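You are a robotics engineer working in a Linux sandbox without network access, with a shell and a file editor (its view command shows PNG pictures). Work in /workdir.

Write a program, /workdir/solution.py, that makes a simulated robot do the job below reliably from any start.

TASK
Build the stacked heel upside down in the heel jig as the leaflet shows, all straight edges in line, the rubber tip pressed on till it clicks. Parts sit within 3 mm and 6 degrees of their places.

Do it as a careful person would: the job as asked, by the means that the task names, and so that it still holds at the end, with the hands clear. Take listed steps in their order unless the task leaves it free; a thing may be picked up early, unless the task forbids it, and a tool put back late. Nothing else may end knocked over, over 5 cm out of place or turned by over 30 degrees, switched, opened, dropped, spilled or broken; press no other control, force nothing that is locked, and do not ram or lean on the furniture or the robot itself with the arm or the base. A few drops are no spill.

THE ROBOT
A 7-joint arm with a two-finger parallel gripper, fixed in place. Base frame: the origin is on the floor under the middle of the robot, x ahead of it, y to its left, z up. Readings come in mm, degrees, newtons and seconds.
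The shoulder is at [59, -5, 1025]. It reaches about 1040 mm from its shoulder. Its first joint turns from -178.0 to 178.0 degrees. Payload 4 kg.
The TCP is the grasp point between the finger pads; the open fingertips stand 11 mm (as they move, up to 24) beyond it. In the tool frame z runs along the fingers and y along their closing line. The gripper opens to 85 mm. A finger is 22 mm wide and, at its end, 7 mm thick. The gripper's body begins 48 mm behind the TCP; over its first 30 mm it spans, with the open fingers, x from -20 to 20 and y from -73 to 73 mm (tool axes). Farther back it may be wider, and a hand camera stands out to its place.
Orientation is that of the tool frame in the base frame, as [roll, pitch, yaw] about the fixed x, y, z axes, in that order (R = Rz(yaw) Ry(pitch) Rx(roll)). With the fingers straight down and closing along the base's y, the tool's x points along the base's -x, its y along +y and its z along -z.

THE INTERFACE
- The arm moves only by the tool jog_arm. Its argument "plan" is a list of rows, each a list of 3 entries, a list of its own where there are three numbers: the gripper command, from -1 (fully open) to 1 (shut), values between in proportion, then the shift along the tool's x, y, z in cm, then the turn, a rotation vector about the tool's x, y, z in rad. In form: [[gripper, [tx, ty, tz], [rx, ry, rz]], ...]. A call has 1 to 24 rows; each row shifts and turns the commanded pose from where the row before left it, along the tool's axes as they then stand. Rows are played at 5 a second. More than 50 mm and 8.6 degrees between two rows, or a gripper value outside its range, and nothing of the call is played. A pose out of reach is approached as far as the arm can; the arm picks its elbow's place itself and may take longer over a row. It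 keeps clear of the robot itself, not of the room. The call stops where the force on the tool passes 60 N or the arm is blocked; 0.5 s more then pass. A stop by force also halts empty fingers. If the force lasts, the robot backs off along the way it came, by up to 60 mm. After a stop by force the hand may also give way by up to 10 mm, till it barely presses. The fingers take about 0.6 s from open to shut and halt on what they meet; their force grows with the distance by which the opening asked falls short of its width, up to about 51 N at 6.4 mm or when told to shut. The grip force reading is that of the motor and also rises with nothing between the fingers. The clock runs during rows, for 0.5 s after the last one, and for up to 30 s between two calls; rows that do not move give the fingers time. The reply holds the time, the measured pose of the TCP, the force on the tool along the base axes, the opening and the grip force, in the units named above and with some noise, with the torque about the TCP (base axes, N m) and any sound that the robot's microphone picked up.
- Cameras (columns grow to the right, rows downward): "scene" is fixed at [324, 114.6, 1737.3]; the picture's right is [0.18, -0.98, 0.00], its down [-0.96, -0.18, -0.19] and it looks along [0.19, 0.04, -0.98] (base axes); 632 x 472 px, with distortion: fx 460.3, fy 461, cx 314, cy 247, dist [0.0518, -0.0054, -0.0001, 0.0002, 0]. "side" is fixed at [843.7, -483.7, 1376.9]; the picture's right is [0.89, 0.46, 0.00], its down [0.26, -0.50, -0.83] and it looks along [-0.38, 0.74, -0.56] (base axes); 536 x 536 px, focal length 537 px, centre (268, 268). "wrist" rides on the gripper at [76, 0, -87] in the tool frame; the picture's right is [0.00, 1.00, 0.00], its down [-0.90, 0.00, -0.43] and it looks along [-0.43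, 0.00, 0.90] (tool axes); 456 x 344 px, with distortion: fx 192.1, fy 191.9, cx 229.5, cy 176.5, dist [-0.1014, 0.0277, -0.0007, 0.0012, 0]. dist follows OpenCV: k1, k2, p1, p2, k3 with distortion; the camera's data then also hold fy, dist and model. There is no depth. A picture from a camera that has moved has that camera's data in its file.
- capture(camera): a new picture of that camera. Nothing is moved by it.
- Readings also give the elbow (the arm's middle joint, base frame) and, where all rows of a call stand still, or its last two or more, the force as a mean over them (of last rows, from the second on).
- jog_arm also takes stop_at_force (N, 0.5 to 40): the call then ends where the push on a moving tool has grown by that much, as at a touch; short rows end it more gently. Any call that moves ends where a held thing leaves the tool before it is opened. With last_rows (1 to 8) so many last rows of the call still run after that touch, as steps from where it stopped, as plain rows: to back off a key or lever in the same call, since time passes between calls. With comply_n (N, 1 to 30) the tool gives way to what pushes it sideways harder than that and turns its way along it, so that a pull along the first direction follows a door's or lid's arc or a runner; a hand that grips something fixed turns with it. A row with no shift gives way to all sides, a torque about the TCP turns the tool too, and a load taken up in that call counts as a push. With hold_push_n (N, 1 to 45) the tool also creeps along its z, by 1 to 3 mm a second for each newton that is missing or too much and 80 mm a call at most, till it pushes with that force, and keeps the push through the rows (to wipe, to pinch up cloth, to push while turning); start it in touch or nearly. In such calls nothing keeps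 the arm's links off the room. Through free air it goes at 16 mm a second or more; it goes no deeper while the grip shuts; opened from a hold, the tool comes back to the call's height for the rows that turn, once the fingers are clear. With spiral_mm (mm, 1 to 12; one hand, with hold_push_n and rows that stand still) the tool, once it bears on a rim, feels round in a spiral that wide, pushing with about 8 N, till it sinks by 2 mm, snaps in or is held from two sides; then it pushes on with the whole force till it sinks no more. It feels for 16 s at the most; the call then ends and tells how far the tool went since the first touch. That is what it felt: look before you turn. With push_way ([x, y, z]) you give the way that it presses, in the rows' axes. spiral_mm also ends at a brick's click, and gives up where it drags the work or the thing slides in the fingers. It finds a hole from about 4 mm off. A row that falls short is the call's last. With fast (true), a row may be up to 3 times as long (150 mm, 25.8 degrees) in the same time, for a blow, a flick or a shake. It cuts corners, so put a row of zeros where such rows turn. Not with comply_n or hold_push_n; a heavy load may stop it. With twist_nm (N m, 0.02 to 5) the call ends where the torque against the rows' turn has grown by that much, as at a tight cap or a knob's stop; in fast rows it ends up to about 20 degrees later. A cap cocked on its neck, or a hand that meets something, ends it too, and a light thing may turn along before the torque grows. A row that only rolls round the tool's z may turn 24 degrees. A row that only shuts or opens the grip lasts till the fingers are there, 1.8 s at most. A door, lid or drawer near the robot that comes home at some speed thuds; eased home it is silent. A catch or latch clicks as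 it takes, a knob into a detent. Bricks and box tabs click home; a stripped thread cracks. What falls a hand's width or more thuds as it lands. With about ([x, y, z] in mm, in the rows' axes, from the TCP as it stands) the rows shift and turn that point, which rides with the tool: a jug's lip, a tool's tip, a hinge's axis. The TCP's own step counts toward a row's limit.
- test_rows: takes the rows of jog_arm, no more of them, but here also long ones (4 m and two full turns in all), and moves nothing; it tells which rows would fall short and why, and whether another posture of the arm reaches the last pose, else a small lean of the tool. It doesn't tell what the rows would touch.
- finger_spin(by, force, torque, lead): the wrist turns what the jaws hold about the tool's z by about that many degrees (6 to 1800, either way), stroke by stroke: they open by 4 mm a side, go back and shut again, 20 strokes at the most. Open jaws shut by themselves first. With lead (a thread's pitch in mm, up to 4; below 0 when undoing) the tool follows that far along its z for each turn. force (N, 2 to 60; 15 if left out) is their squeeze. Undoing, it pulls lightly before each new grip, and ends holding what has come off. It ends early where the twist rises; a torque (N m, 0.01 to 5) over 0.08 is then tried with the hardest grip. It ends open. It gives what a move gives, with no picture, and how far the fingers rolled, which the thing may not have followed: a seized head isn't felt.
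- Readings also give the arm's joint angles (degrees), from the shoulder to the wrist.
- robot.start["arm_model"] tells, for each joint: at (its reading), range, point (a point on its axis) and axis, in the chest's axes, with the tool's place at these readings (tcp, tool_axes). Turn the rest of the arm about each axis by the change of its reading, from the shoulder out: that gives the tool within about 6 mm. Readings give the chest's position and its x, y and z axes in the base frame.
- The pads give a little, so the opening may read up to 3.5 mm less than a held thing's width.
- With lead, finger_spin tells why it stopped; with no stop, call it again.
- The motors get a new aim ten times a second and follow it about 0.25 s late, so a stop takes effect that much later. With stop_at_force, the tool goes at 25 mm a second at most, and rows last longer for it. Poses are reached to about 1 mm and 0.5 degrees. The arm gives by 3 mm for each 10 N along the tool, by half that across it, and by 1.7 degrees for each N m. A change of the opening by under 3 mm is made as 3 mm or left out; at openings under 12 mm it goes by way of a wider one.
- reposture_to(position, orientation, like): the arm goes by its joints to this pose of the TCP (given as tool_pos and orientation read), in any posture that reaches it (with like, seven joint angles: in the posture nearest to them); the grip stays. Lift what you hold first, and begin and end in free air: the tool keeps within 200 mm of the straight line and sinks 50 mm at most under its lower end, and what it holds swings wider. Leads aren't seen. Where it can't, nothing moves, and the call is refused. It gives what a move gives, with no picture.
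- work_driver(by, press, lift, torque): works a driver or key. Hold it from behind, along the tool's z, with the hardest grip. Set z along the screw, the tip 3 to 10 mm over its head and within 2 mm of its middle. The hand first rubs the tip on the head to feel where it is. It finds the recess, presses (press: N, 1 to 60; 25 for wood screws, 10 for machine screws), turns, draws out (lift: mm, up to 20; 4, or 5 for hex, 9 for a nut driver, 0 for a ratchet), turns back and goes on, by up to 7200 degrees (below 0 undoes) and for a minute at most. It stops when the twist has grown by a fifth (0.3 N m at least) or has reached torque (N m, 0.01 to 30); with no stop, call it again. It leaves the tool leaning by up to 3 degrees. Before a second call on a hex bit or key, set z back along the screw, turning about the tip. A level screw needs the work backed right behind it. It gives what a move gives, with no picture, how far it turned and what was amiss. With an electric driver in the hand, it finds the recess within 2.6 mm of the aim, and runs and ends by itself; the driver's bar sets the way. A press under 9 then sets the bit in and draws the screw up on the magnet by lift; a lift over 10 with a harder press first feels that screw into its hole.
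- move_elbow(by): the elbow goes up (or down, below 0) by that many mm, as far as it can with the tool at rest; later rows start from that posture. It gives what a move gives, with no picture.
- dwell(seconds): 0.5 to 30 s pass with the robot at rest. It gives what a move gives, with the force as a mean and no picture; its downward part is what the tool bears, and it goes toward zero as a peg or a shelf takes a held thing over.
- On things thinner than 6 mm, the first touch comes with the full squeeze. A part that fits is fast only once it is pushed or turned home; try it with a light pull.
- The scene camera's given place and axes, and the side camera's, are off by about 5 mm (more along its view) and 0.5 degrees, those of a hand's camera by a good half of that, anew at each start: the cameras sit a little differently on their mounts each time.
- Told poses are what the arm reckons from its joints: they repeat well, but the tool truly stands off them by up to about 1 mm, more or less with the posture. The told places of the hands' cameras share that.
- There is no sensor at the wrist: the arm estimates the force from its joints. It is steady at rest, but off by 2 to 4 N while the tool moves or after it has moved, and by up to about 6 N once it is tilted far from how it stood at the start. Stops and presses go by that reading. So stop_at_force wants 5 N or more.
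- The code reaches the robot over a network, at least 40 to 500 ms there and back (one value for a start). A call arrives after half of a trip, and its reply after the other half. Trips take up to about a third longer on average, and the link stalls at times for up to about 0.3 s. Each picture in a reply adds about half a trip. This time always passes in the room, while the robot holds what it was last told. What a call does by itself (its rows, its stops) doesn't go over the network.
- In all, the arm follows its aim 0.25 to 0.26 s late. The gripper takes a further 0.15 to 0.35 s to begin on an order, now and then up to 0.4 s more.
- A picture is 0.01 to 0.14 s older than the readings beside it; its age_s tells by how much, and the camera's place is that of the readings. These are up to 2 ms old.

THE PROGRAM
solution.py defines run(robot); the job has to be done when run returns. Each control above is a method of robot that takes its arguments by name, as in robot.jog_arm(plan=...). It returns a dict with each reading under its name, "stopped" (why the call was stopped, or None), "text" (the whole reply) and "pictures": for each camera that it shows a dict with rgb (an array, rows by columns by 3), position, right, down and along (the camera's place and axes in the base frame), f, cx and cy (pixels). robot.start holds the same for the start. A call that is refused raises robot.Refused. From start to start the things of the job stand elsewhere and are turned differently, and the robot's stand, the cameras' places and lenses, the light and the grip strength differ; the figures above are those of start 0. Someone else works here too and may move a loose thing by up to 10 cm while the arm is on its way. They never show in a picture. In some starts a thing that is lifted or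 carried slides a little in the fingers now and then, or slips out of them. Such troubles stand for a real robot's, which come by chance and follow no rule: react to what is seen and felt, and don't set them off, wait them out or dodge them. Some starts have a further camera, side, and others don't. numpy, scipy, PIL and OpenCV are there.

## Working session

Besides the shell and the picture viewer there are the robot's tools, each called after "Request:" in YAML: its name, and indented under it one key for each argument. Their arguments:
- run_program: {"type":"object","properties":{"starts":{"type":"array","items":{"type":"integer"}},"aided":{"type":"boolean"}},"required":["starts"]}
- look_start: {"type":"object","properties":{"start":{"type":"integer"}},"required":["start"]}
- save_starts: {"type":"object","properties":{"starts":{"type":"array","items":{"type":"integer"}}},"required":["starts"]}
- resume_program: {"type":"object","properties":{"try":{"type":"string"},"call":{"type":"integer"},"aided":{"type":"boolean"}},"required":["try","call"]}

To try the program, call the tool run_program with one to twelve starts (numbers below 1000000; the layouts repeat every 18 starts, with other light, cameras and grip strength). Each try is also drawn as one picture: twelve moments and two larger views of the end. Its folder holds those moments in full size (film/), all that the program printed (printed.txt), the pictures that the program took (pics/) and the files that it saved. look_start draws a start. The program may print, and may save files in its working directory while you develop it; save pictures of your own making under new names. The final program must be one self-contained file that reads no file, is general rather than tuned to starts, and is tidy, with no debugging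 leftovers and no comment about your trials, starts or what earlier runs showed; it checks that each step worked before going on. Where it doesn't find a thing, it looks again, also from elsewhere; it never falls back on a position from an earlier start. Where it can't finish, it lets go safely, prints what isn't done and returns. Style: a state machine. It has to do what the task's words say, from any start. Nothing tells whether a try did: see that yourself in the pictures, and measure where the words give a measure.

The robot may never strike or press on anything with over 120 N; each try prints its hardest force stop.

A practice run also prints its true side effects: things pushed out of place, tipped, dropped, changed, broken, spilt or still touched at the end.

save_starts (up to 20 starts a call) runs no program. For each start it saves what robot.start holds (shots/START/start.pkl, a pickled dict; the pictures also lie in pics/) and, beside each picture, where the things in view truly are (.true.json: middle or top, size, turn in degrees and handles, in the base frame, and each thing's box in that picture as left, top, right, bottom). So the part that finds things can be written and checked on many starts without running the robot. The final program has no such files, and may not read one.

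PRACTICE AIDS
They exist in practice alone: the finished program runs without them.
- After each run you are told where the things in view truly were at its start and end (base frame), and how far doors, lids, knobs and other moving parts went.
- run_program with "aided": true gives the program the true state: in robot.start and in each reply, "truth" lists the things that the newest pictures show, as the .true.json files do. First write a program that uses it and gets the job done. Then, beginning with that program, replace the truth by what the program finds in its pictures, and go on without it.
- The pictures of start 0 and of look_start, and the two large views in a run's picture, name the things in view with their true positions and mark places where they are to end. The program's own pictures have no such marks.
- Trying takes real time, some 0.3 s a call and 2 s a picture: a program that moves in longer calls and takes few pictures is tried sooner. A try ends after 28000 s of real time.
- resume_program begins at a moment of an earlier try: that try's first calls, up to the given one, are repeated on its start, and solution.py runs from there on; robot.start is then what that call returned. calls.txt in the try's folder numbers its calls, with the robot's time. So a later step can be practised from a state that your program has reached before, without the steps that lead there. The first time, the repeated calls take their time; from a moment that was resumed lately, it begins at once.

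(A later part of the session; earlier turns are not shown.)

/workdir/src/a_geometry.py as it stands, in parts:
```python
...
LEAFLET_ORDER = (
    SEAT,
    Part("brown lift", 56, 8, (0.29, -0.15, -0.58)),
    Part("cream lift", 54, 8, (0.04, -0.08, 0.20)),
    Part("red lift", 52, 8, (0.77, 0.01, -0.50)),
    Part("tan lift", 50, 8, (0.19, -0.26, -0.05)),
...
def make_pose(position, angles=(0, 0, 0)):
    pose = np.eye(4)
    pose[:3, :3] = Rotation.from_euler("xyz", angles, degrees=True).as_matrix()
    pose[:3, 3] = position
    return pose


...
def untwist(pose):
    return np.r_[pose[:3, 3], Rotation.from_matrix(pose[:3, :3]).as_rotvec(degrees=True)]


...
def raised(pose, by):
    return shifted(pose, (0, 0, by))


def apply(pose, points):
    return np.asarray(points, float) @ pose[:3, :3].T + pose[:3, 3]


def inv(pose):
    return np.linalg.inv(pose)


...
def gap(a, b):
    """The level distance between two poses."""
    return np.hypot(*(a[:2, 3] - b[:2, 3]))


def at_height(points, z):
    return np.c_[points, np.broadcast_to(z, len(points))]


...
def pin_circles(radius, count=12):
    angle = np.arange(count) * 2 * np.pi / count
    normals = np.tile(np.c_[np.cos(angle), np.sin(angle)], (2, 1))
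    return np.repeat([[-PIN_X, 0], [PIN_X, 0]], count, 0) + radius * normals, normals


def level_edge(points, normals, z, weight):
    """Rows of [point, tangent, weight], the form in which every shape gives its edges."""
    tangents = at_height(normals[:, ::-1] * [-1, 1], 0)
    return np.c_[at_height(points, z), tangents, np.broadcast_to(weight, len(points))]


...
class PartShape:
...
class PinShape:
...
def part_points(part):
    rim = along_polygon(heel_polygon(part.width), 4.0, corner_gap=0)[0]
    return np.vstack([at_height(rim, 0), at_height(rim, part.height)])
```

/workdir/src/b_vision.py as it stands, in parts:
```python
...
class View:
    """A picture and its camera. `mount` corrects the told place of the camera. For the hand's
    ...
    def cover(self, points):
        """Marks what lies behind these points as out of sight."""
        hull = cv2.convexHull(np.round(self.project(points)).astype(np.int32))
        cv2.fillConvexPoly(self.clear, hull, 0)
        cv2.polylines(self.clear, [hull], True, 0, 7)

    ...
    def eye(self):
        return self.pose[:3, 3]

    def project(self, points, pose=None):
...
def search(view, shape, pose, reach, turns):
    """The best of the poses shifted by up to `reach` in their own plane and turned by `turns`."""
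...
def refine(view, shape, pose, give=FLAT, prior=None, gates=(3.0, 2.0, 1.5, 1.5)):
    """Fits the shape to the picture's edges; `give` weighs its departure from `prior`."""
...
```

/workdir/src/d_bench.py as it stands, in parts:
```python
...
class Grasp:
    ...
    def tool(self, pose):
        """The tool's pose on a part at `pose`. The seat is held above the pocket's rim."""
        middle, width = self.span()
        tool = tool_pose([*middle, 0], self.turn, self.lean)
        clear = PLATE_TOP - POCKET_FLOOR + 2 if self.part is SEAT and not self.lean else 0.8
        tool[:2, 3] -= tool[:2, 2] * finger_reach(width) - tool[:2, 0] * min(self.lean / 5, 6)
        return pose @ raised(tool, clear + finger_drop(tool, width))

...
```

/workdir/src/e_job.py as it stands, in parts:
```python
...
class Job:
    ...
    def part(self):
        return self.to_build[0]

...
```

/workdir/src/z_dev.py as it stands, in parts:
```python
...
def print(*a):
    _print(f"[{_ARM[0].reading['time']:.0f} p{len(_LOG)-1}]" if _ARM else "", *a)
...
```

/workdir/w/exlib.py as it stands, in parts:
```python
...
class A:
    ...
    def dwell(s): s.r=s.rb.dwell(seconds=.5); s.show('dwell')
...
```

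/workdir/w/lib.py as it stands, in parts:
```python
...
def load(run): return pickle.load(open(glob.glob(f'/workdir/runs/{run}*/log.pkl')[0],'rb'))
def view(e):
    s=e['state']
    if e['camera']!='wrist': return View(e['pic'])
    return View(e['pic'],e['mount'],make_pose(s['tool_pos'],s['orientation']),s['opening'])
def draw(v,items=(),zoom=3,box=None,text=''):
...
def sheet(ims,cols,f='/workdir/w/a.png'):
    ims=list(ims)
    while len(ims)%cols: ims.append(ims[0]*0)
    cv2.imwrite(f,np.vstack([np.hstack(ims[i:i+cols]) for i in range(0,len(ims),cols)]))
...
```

```bash
cd /workdir && cp solution.py w/sol_013.py && cat > solution.py <<'EOF'
import numpy as np
np.set_printoptions(suppress=True, precision=2)
def run(robot):
    r = robot.dwell(seconds=0.5)
    p0 = np.array(r['tool_pos'])
    from scipy.spatial.transform import Rotation
    R = Rotation.from_euler('xyz', r['orientation'], degrees=True).as_matrix()
    def go(r, target):
        for _ in range(2):
            d = R.T @ (target - np.array(r['tool_pos']))
            r = robot.jog_arm(plan=[[1, (d/10).tolist(), [0,0,0]], [1,[0,0,0],[0,0,0]]])
        return r
    first = True
    for off in [(0,0),(2,0),(-2,0),(0,2),(0,-2),(1,1),(-1,-1),(3,-1)]:
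        r = go(r, np.r_[np.array(r['tool_pos'])[:2], p0[2]])
        r = go(r, p0 + [*off, 0])
        t = r['time']; a = np.array(r['tool_pos'])
        r = robot.jog_arm(plan=[[1,[0,0,0],[0,0,0]]]*4, hold_push_n=8, spiral_mm=4)
        print(off, 'from', a - p0, 'to', np.array(r['tool_pos']) - p0, round(r['time']-t,1), r['contact_force'], r['opening'], r['stopped'], {k: v for k, v in r.items() if k not in ('tool_pos','orientation','contact_force','moment','opening','grasp_force','time','stopped','text','truth','pictures','joint angles','elbow','mean force',"joints allow a turn about the tool's z of",'chest position','chest axes')})
        if first: print(r['text']); first = False
EOF
```

```text
(no output)
```

Request:
resume_program:
  try: "013_start15"
  call: 302

```text
start 15: the program ran to its end; ended at 458 s after 41 calls; force stops 0; side effects: hl lift4 is still touched; picture: runs/014_start15/film.png
truly, at the start (base frame, mm): heel seat middle [465.0, 214.0, 769.0], turned 139.0 degrees; heel lift middle [714.0, 182.0, 744.0], turned 0.0 degrees; heel lift middle [350.0, 264.0, 744.0], turned 135.0 degrees; heel lift middle [704.0, -60.0, 744.0], turned -122.0 degrees; heel lift middle [436.0, 371.0, 744.0], turned -28.0 degrees; heel lift middle [521.0, 161.0, 744.0], turned -56.0 degrees; rubber heel tip middle [570.0, 39.0, 745.0], turned 160.0 degrees; letter t type middle [276.0, 446.0, 752.0], turned -35.0 degrees; letter s type middle [318.0, 488.0, 752.0], turned -40.0 degrees; letter a type middle [233.0, 488.0, 752.0], turned 135.0 degrees; letter u type middle [276.0, 530.0, 752.0], turned -130.0 degrees; letter r type middle [361.0, 530.0, 752.0], turned 131.0 degrees; letter e type middle [318.0, 573.0, 752.0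], turned 45.0 degrees; thumb nut middle [375.0, 601.0, 747.0], turned -135.0 degrees; type chase middle [150.0, 659.0, 760.0], turned -45.0 degrees
truly, at the end (base frame, mm): heel seat middle [583.0, 259.0, 781.0], turned -45.0 degrees; heel lift middle [582.0, 259.0, 770.0], turned -46.0 degrees; heel lift middle [581.0, 258.0, 778.0], turned -46.0 degrees; heel lift middle [581.0, 257.0, 786.0], turned -46.0 degrees; heel lift middle [580.0, 257.0, 794.0], turned -46.0 degrees; heel lift middle [580.0, 256.0, 807.0], turned -45.0 degrees; rubber heel tip middle [570.0, 39.0, 745.0], turned 160.0 degrees; leaflet middle [688.0, 496.0, 873.0], turned -54.0 degrees; letter s type middle [318.0, 488.0, 752.0], turned -40.0 degrees; letter r type middle [361.0, 530.0, 752.0], turned 131.0 degrees; letter t type middle [276.0, 446.0, 752.0], turned -35.0 degrees; thumb nut middle [375.0, 601.0, 747.0], turned -135.0 degrees; letter u type middle [276.0, 530.0, 752.0], turned -130.0 degrees; letter e type middle [318.0, 573.0, 752.0], turned 45.0 degrees; letter a type middle [233.0, 488.0, 752.0], turned 135.0 degrees
 1.0, 0.0], [0.0, 0.0, 1.0]]
stopped in row 4: it sank and bears again, or is held from two sides; the commanded pose is now the measured one
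(2, 0) from [2.4 0.  0.3] to [ -3.2  -0.7 -14.7] 14.8 [0.5, -1.3, 0.5] 48.0 stopped in row 4: it sank and bears again, or is held from two sides; the commanded pose is now the measured one {'the tool went since the first touch': [-6.0, -0.7, -12.2], 'stopped in row 4': 'it sank and bears again, or is held from two sides; the commanded pose is now the measured one'}
(-2, 0) from [-1.8  0.5  0.8] to [ -1.2  -0.7 -15.2] 3.3 [1.3, -0.9, 1.7] 48.0 stopped in row 4: it sank and bears again, or is held from two sides; the commanded pose is now the measured one {'the tool went since the first touch': [0.5, -0.6, -11.6], 'stopped in row 4': 'it sank and bears again, or is held from two sides; the commanded pose is now the measured one'}
(0, 2) from [-0.6  2.3  0.6] to [ -3.2  -1.  -15.4] 5.9 [-0.2, -2.3, 0.1] 48.0 stopped in row 4: it sank and bears again, or is held from two sides; the commanded pose is now the measured one {'the tool went since the first touch': [-3.5, -3.7, -12.5], 'stopped in row 4': 'it sank and bears again, or is held from two sides; the commanded pose is now the measured one'}
(0, -2) from [ 0.4 -1.4  0.5] to [ -3.9  -0.6 -15.4] 6.4 [0.0, -0.7, 1.9] 48.0 stopped in row 4: it sank and bears again, or is held from two sides; the commanded pose is now the measured one {'the tool went since the first touch': [-4.5, 0.9, -12.4], 'stopped in row 4': 'it sank and bears again, or is held from two sides; the commanded pose is now the measured one'}
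(1, 1) from [1.2 1.2 0.2] to [ 6.8  5.5 -5.3] 17.5 [-3.2, -0.4, 6.5] 48.0 None {'the tool went since the first touch': [5.2, 4.2, -2.3]}
(-1, -1) from [-1.3 -1.9 -0.2] to [ -1.7  -2.  -11.4] 3.6 [1.9, -1.1, 1.4] 48.0 stopped in row 4: it sank and bears again, or is held from two sides; the commanded pose is now the measured one {'the tool went since the first touch': [-0.5, -0.3, -6.7], 'stopped in row 4': 'it sank and bears again, or is held from two sides; the commanded pose is now the measured one'}
(3, -1) from [ 3.3 -0.5  0.4] to [ -3.9  -0.5 -10.9] 11.0 [0.2, -1.1, 0.5] 48.0 stopped in row 4: it sank and bears again, or is held from two sides; the commanded pose is now the measured one {'the tool went since the first touch': [-7.7, -0.1, -7.1], 'stopped in row 4': 'it sank and bears again, or is held from two sides; the commanded pose is now the measured one'}
```

```bash
cd /workdir && cat > w/a.py <<'EOF'
exec(open('w/lib.py').read())
L=load('013')
ims=[]
for i in (14,18,25,35,42,48,52,55):
    e=L[i]; v=view(e); n=e['built']+(e['tag']=='verify')
    pins=L[i+1]['pins']; top=sum(p.height for p in LEAFLET_ORDER[:n])
    c=v.project(apply(pins,(0,2,(top+58)/2))).astype(int)
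    box=(c[0]-40,c[1]-38,c[0]+40,c[1]+38)
    ims.append(draw(v,[(PinShape(top),pins)],5,box,f'{i} {e["tag"]} n={n}'))
sheet(ims,4)
EOF
python w/a.py
```

```text
(no output)
```

View /workdir/w/a.png

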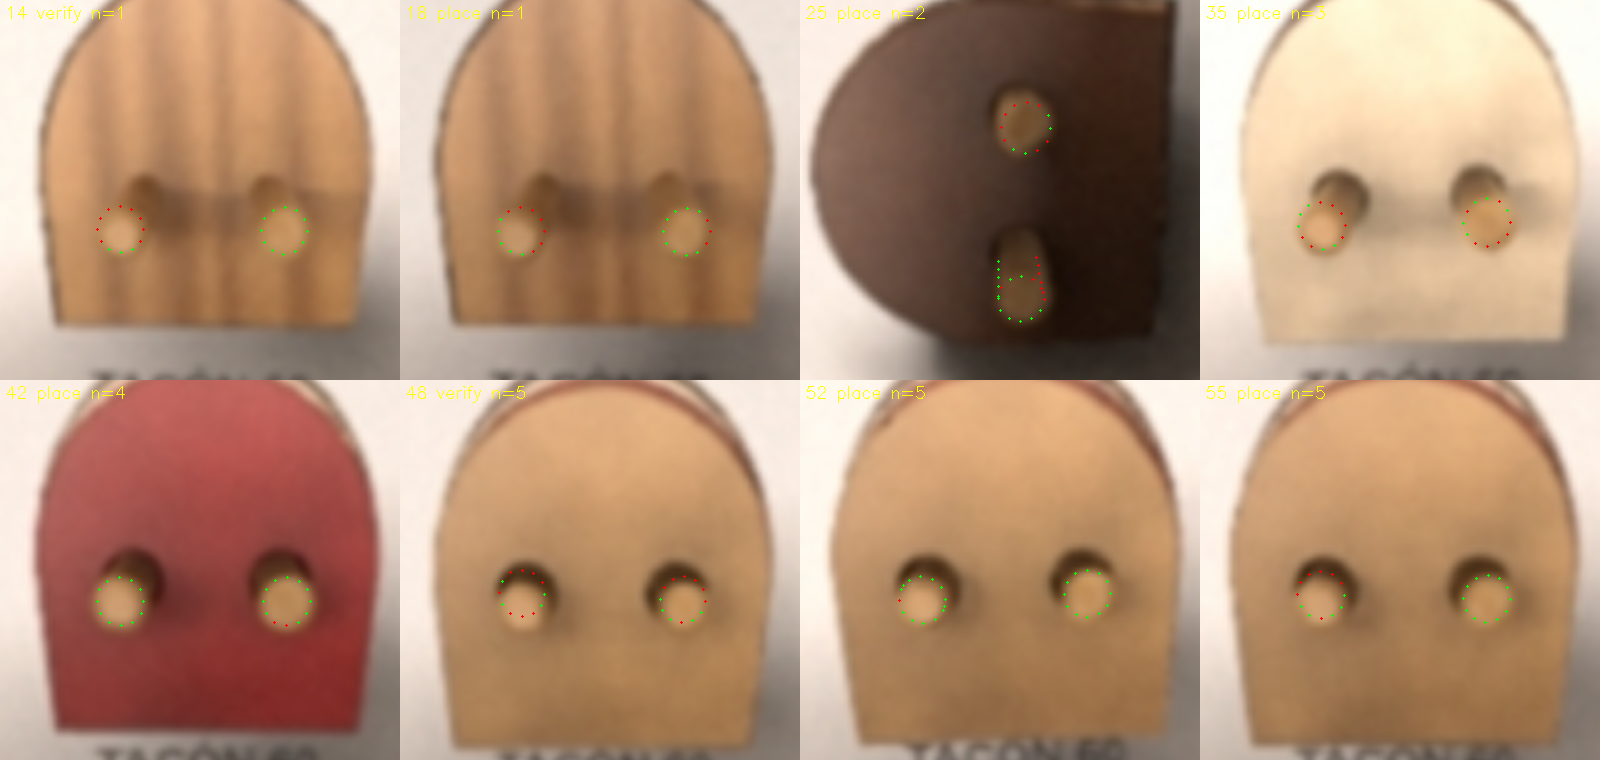

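```bash
cd /workdir && ls runs/013_start15 runs/014_start15 && cat > w/a.py <<'EOF'
exec(open('w/lib.py').read())
L=load('013')
cam=np.mean([inv(make_pose(e['state']['tool_pos'],e['state']['orientation']))@View(e['pic']).told for e in L if e['camera']=='wrist'],0)
prev=None
for i,e in enumerate(L):
    if e['camera']!='wrist' or e['tag'] not in('verify','place'): continue
    v=view(e); v.tool=v.told@inv(cam); n=e['built']+(e['tag']=='verify')
    if n==0 or n==7: continue
    jig=raised(e['jig'],12)
    if e['tag']=='place':
        hp=v.tool@e['held']
        if gap(hp,jig)<10: continue
        v.cover(apply(hp,part_points(LEAFLET_ORDER[n])))
    top=sum(p.height for p in LEAFLET_ORDER[:n]); part=LEAFLET_ORDER[n-1]
    prev=jig if prev is None else prev
    sh=PinShape(top)
    fits=[refine(v,sh,prev@make_pose([x,y,0]),(2,2,0,0,0,1.0),gates=(1.5,1.2,1.0)) for x in(-.8,0,.8) for y in (-.8,0,.8)]
    b=max(fits,key=lambda f:f.support)
    s=refine(v,sh,search(v,sh,prev,2,(0,)),(2,2,0,0,0,1.0),gates=(1.5,1.2,1.0))
    f=lambda F:f"{untwist(inv(jig)@F.pose)[[0,1,5]]} {F.support:.2f}"
    g=raised(b.pose,top-part.height)
    fr=refine(v,PartShape(part,True),g,(3,3,3,3,3,3),gates=(2,1.5,1.5))
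    print(i,e['tag'][:3],n,'multi',f(b),'| search',f(s),'| free top',untwist(inv(g)@fr.pose),round(fr.support,2))
    prev=b.pose
EOF
python w/a.py
```

```text
runs/013_start15:
calls.txt
film
film.png
log.pkl
pics
printed.txt
solution.py

runs/014_start15:
calls.txt
film
film.png
printed.txt
solution.py
14 ver 1 multi [ 0.28  1.12 -0.15] 0.59 | search [ 0.1   1.11 -0.12] 0.59 | free top [-0.07 -0.24  3.37 -0.67 -0.44  0.24] 0.93
18 pla 1 multi [ 0.41  1.27 -0.04] 0.56 | search [-0.88  1.19 -0.19] 0.34 | free top [-0.7   0.02  3.22 -0.59  0.53  0.13] 0.87
21 ver 2 multi [ 0.05  1.57 -0.1 ] 0.85 | search [-0.06  1.56 -0.08] 0.78 | free top [-0.11  0.48  0.74 -0.46 -0.03  0.21] 0.97
25 pla 2 multi [0.27 1.86 0.05] 0.54 | search [ 1.21  1.68 -0.18] 0.46 | free top [ 0.79 -0.59  3.1  -0.41  1.6   0.7 ] 0.9
28 pla 2 multi [1.02 1.61 0.04] 0.57 | search [-0.01  1.85 -0.07] 0.43 | free top [ 0.02 -0.56  3.63 -1.52  1.96  1.1 ] 0.89
31 ver 3 multi [ 0.58  1.74 -0.04] 0.63 | search [1.17 2.45 0.29] 0.43 | free top [ 0.5   0.33  2.02 -1.11  0.29 -1.18] 0.82
35 pla 3 multi [-0.47  1.82 -0.03] 0.59 | search [0.61 0.62 0.22] 0.54 | free top [ 0.74 -0.34  0.5   0.42  0.55  0.02] 0.91
38 ver 4 multi [-0.38  1.73 -0.19] 0.81 | search [-0.36  1.75 -0.18] 0.81 | free top [ 0.42  0.01 -0.35  0.73 -0.22 -0.29] 0.88
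42 pla 4 multi [-0.49  1.79 -0.22] 0.85 | search [-0.47  1.81 -0.19] 0.81 | free top [ 0.45 -0.03 -0.13 -0.08  0.05 -0.24] 0.88
45 pla 4 multi [-0.35  1.86 -0.29] 0.81 | search [-0.31  1.89 -0.23] 0.81 | free top [ 0.34 -0.08  0.08 -0.04 -0.2  -0.15] 0.89
48 ver 5 multi [-0.27  1.83 -0.29] 0.85 | search [-0.37  1.8  -0.29] 0.78 | free top [-0.19  0.02  0.49  3.17  0.74 -1.05] 0.84
52 pla 5 multi [-0.4   2.05 -0.34] 0.86 | search [-0.38  2.08 -0.32] 0.86 | free top [ 0.03  0.13  0.43  2.48  0.47 -0.25] 0.87
55 pla 5 multi [-0.25  1.77 -0.33] 0.89 | search [-0.25  1.75 -0.32] 0.85 | free top [-0.07  0.05  0.39  2.52  0.22 -0.36] 0.87
58 pla 5 multi [-0.34  1.93 -0.45] 0.89 | search [-0.31  1.94 -0.47] 0.89 | free top [-0.04  0.04  0.23  1.96  0.57 -0.46] 0.9
61 pla 5 multi [-0.29  1.87 -0.47] 0.78 | search [-0.27  1.9  -0.49] 0.78 | free top [ 0.04  0.03 -0.18  1.71  0.71 -0.15] 0.86
64 pla 5 multi [-0.36  1.85 -0.5 ] 0.79 | search [-0.34  1.86 -0.52] 0.78 | free top [ 0.16  0.13  0.14  2.55  0.45 -0.03] 0.89
67 ver 6 multi [-0.2   1.56 -0.53] 0.89 | search [-0.19  1.59 -0.51] 0.89 | free top [ 0.32 -0.01 -0.16 -0.07 -0.88 -0.09] 0.9
71 pla 6 multi [-0.06  1.71 -0.56] 0.89 | search [-0.03  1.74 -0.52] 0.89 | free top [ 0.32 -0.12 -0.19  0.07 -0.98 -0.45] 0.91
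```

```bash
cd /workdir && cat > w/a.py <<'EOF'
exec(open('w/lib.py').read())
L=load('013')
cam=np.mean([inv(make_pose(e['state']['tool_pos'],e['state']['orientation']))@View(e['pic']).told for e in L if e['camera']=='wrist'],0)
for i,ok in [(13,1),(20,1),(27,0),(30,1),(37,1),(44,0),(47,1),(54,0),(57,0),(60,0),(63,0),(66,0),(73,1)]:
    out=[]
    for e in (L[i-1],L[i]):
        v=view(e); v.tool=v.told@inv(cam); jig=raised(e['jig'],12)
        out.append(untwist(inv(jig)@v.tool@L[i]['held'])[[0,1,2,5]])
    print(i,ok,e['built'],'before corr',out[0],'at entry',out[1],'pins',untwist(inv(jig)@e['pins'])[[0,1,5]], [t['centre'] for t in e['truth'] if 'seat' in t['name']])
for i in (14,21,31,38,48,67,74,75): print(i,[(t['name'][-4:],t['centre']) for t in L[i]['truth'] if 'heel' in t['name'] and abs(t['centre'][0]-582)<9 and abs(t['centre'][1]-257)<9])
print(L[14]['truth'][0]); print(L[14]['jig'])
EOF
python w/a.py
```

```text
13 1 0 before corr [-0.02  0.1   7.98 -0.29] at entry [-0.29 -0.24  2.78  0.21] pins [-0.09  0.08  0.05] [[584.0, 259.0, 783.0]]
20 1 1 before corr [ 0.9   2.02 62.3   0.09] at entry [-0.1   1.49 55.07  0.09] pins [0.28 1.34 0.19] [[585.0, 259.0, 781.0]]
27 0 2 before corr [ 1.32  2.   61.23 -1.4 ] at entry [ 0.07  2.03 58.47 -1.38] pins [ 0.28  1.59 -1.47] [[585.0, 260.0, 781.0]]
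30 1 2 before corr [ 2.14  1.97 61.51 -0.26] at entry [ 0.53  1.52 55.63  0.25] pins [1.09 1.16 0.15] [[585.0, 260.0, 781.0]]
37 1 3 before corr [ 0.24  1.84 61.64  0.07] at entry [-0.17  1.78 55.14 -0.45] pins [ 0.03  1.7  -0.29] [[585.0, 259.0, 781.0]]
44 0 4 before corr [-0.01  1.67 61.88 -0.72] at entry [-0.67  2.23 57.7  -0.21] pins [-0.32  1.82 -0.41] [[585.0, 260.0, 781.0]]
47 1 4 before corr [-0.02  2.15 61.79 -0.3 ] at entry [ 0.04  1.66 55.19 -0.29] pins [-0.22  1.85 -0.44] [[585.0, 260.0, 781.0]]
54 0 5 before corr [-0.49  1.66 61.88 -0.23] at entry [-0.72  2.86 59.   -0.25] pins [-0.38  2.07 -0.37] [[585.0, 260.0, 781.0]]
57 0 5 before corr [ 0.43  2.46 61.86 -1.95] at entry [-0.08  2.03 58.21 -1.94] pins [-0.2   2.28 -1.87] [[585.0, 260.0, 781.0]]
60 0 5 before corr [ 0.55  4.22 61.74 -2.81] at entry [-1.03  3.7  59.12 -2.29] pins [-0.3   2.6  -2.53] [[585.0, 260.0, 781.0]]
63 0 5 before corr [-0.1   0.74 61.65 -2.8 ] at entry [ 0.43  1.76 58.26 -3.07] pins [-0.16  2.72 -2.92] [[585.0, 260.0, 781.0]]
66 0 5 before corr [ 1.37  1.94 61.27 -2.55] at entry [ 0.95  3.79 58.97 -2.56] pins [-0.14  2.57 -2.55] [[585.0, 260.0, 781.0]]
73 1 6 before corr [-0.35  1.71 61.16 -1.71] at entry [ 0.23  1.75 56.47 -1.21] pins [ 0.    1.64 -1.11] [[585.0, 260.0, 781.0]]
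14 [('seat', [584.0, 259.0, 781.0])]
21 [('seat', [585.0, 259.0, 781.0]), ('lift', [584.0, 259.0, 770.0])]
31 [('seat', [585.0, 259.0, 781.0]), ('lift', [585.0, 259.0, 770.0]), ('lift', [584.0, 258.0, 778.0])]
38 [('seat', [585.0, 260.0, 781.0]), ('lift', [584.0, 260.0, 770.0]), ('lift', [584.0, 259.0, 778.0]), ('lift', [583.0, 258.0, 786.0])]
48 [('seat', [585.0, 260.0, 781.0]), ('lift', [584.0, 260.0, 770.0]), ('lift', [584.0, 259.0, 778.0]), ('lift', [583.0, 258.0, 786.0]), ('lift', [582.0, 258.0, 794.0])]
67 [('seat', [585.0, 260.0, 781.0]), ('lift', [584.0, 259.0, 770.0]), ('lift', [584.0, 259.0, 778.0]), ('lift', [583.0, 258.0, 786.0]), ('lift', [582.0, 257.0, 794.0]), ('lift', [582.0, 256.0, 802.0])]
74 [('seat', [585.0, 259.0, 781.0]), ('lift', [584.0, 259.0, 770.0]), ('lift', [583.0, 258.0, 778.0]), ('lift', [583.0, 257.0, 786.0]), ('lift', [582.0, 256.0, 794.0]), ('lift', [581.0, 255.0, 802.0]), (' tip', [581.0, 255.0, 813.0])]
75 [('seat', [585.0, 259.0, 781.0]), ('lift', [584.0, 259.0, 770.0]), ('lift', [583.0, 258.0, 778.0]), ('lift', [583.0, 257.0, 786.0]), ('lift', [582.0, 256.0, 794.0]), ('lift', [582.0, 256.0, 802.0]), (' tip', [581.0, 255.0, 812.0])]
{'name': 'heel seat', 'centre': [584.0, 259.0, 781.0], 'size': [58.0, 60.0, 58.0], 'yaw': -44.0, 'tilt': 0, 'foot_top_z': [752.0, 810.0]}
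[[  0.71   0.71   0.   580.16]
 [ -0.71   0.71   0.   254.32]
 [  0.     0.     1.   739.64]
 [  0.     0.     0.     1.  ]]
```

```bash
cd /workdir && cat > w/a.py <<'EOF'
exec(open('w/lib.py').read())
L=load('013')
cam=np.mean([inv(make_pose(e['state']['tool_pos'],e['state']['orientation']))@View(e['pic']).told for e in L if e['camera']=='wrist'],0)
cases=[]
for i,e in enumerate(L):
    if e['camera']!='wrist' or e['tag'] not in('verify','place'): continue
    v=view(e); v.tool=v.told@inv(cam); n=e['built']+(e['tag']=='verify')
    if n==0 or n==7 or i in (55,58,61,64): continue
    jig=raised(e['jig'],12)
    if e['tag']=='place':
        hp=v.tool@e['held']
        if gap(hp,jig)<10: continue
        v.cover(apply(hp,part_points(LEAFLET_ORDER[n])))
    cases.append((i,v,n,jig))
class PS:
    middle=np.zeros(3)
    def __init__(s,cov,r,z,near,rn): s.a=(cov,r,z,near,rn)
    def edges(s,eye,f):
        cov,r,z,near,rn=s.a
        pts,n=pin_circles(r,16)
        sight=eye-at_height(pts,z); fac=(sight[:,:2]*n).sum(1)/sight[:,2]
        wall=f*(58-cov)*fac/np.linalg.norm(sight,axis=1)
        pts2=pin_circles(rn,16)[0]
        isn=wall>0.7
        rows=[level_edge(np.where(isn[:,None],pts2,pts),n,np.where(isn,58,z),np.where(isn,near,1.0))]
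        for x in (-11,11):
            sg=np.array([x,0])-eye[:2]
            if np.hypot(*sg)>0.12*(eye[2]-58):
                ac=sg[::-1]*[-1,1]/np.hypot(*sg)*r
                for zz,sd in itertools.product(np.arange(54,cov+5,-5),(-1,1)): rows.append([[x+sd*ac[0],sd*ac[1],zz,0,0,1,1.]])
        return np.vstack(rows)
print([c[0] for c in cases])
for a in [(3.1,57.7,1,3.1),(3.5,57.5,0.01,3),(3.5,57.5,.4,3),(3.3,57.5,.4,3),(3.5,56,.4,2.6),(3.7,57,.01,3)]:
    out=[]
    for i,v,n,jig in cases:
        top=sum(p.height for p in LEAFLET_ORDER[:n]); sh=PS(top,*a)
        prev=jig@make_pose([0,1.2,0])
        b=max([refine(v,sh,prev@make_pose([x,y,0]),(2,2,0,0,0,1.0),prior=prev,gates=(1.5,1.2,1.0)) for x in(-.8,0,.8) for y in (-.8,0,.8)],key=lambda f:f.support)
        out.append([*untwist(inv(jig)@b.pose)[:2],b.support])
    print(a); print(np.array(out).T)
ims=[]
for i,v,n,jig in cases:
    if i in (14,21,25,28,31,35,38,67):
        c=v.project(apply(jig,(0,2,54))).astype(int)
        ims.append(draw(v,[],8,(c[0]-25,c[1]-25,c[0]+25,c[1]+25),str(i)))
sheet(ims,4)
EOF
python w/a.py
```

```text
[14, 18, 21, 25, 28, 31, 35, 38, 42, 45, 48, 52, 67, 71]
(3.1, 57.7, 1, 3.1)
[[ 0.07  0.56  0.07  0.22 -0.28  0.39 -0.26 -0.36 -0.41 -0.32 -0.35 -0.35 -0.18 -0.05]
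 [ 1.23  1.07  1.59  1.84  1.42  1.74  2.19  1.75  1.87  1.92  1.82  2.1   1.63  1.81]
 [ 0.59  0.62  0.93  0.55  0.62  0.72  0.71  0.85  0.85  0.85  0.87  0.9   0.91  0.91]]
(3.5, 57.5, 0.01, 3)
[[-0.57  0.82  0.16  0.49  0.2   0.41  0.34 -0.77 -0.35 -0.41 -1.26 -1.06 -0.03  0.05]
 [ 1.56  1.47  1.68  1.47  1.38  1.22  1.13  2.06  1.68  1.94  1.94  2.32  1.72  1.86]
 [ 0.53  0.55  0.87  0.86  0.91  0.71  0.83  0.68  0.85  0.68  0.7   0.7   0.86  0.86]]
(3.5, 57.5, 0.4, 3)
[[-0.57  0.82  0.13  0.54  0.22  0.48  0.33 -0.22 -0.35 -0.29 -1.24 -1.03 -0.03  0.09]
 [ 1.52  1.42  1.74  1.48  1.39  1.27  1.12  1.64  1.81  1.94  1.91  2.29  1.76  1.86]
 [ 0.5   0.54  0.87  0.78  0.8   0.63  0.74  0.74  0.9   0.77  0.7   0.71  0.9   0.84]]
(3.3, 57.5, 0.4, 3)
[[-0.33  0.76  0.15  0.62 -0.03  0.3   0.4  -0.35 -0.37 -0.28 -0.95 -0.48 -0.07  0.05]
 [ 1.41  1.12  1.56  1.48  1.37  1.48  0.9   1.6   1.72  1.85  1.91  2.33  1.62  1.68]
 [ 0.57  0.6   0.89  0.78  0.81  0.63  0.67  0.87  0.92  0.85  0.6   0.74  0.9   0.87]]
(3.5, 56, 0.4, 2.6)
[[-0.56  0.93  0.2   0.19 -0.08  0.07  0.28 -0.26 -0.3  -0.14 -1.21 -1.01 -0.03  0.12]
 [ 1.55  0.88  1.45  1.41  1.32  1.32  0.81  1.42  1.36  1.49  1.87  2.22  1.44  1.53]
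 [ 0.52  0.5   0.79  0.78  0.85  0.67  0.81  0.65  0.65  0.65  0.73  0.72  0.76  0.73]]
(3.7, 57, 0.01, 3)
[[-0.8  -0.97 -0.08  0.57  0.3   0.55  0.24 -1.11 -0.81 -0.96 -1.37 -1.19  0.07 -0.8 ]
 [ 1.61  1.67  1.9   1.44  1.42  1.38  1.14  2.06  2.17  2.23  1.9   2.31  1.86  2.04]
 [ 0.49  0.47  0.76  0.86  0.91  0.69  0.83  0.65  0.62  0.56  0.7   0.74  0.71  0.66]]
```

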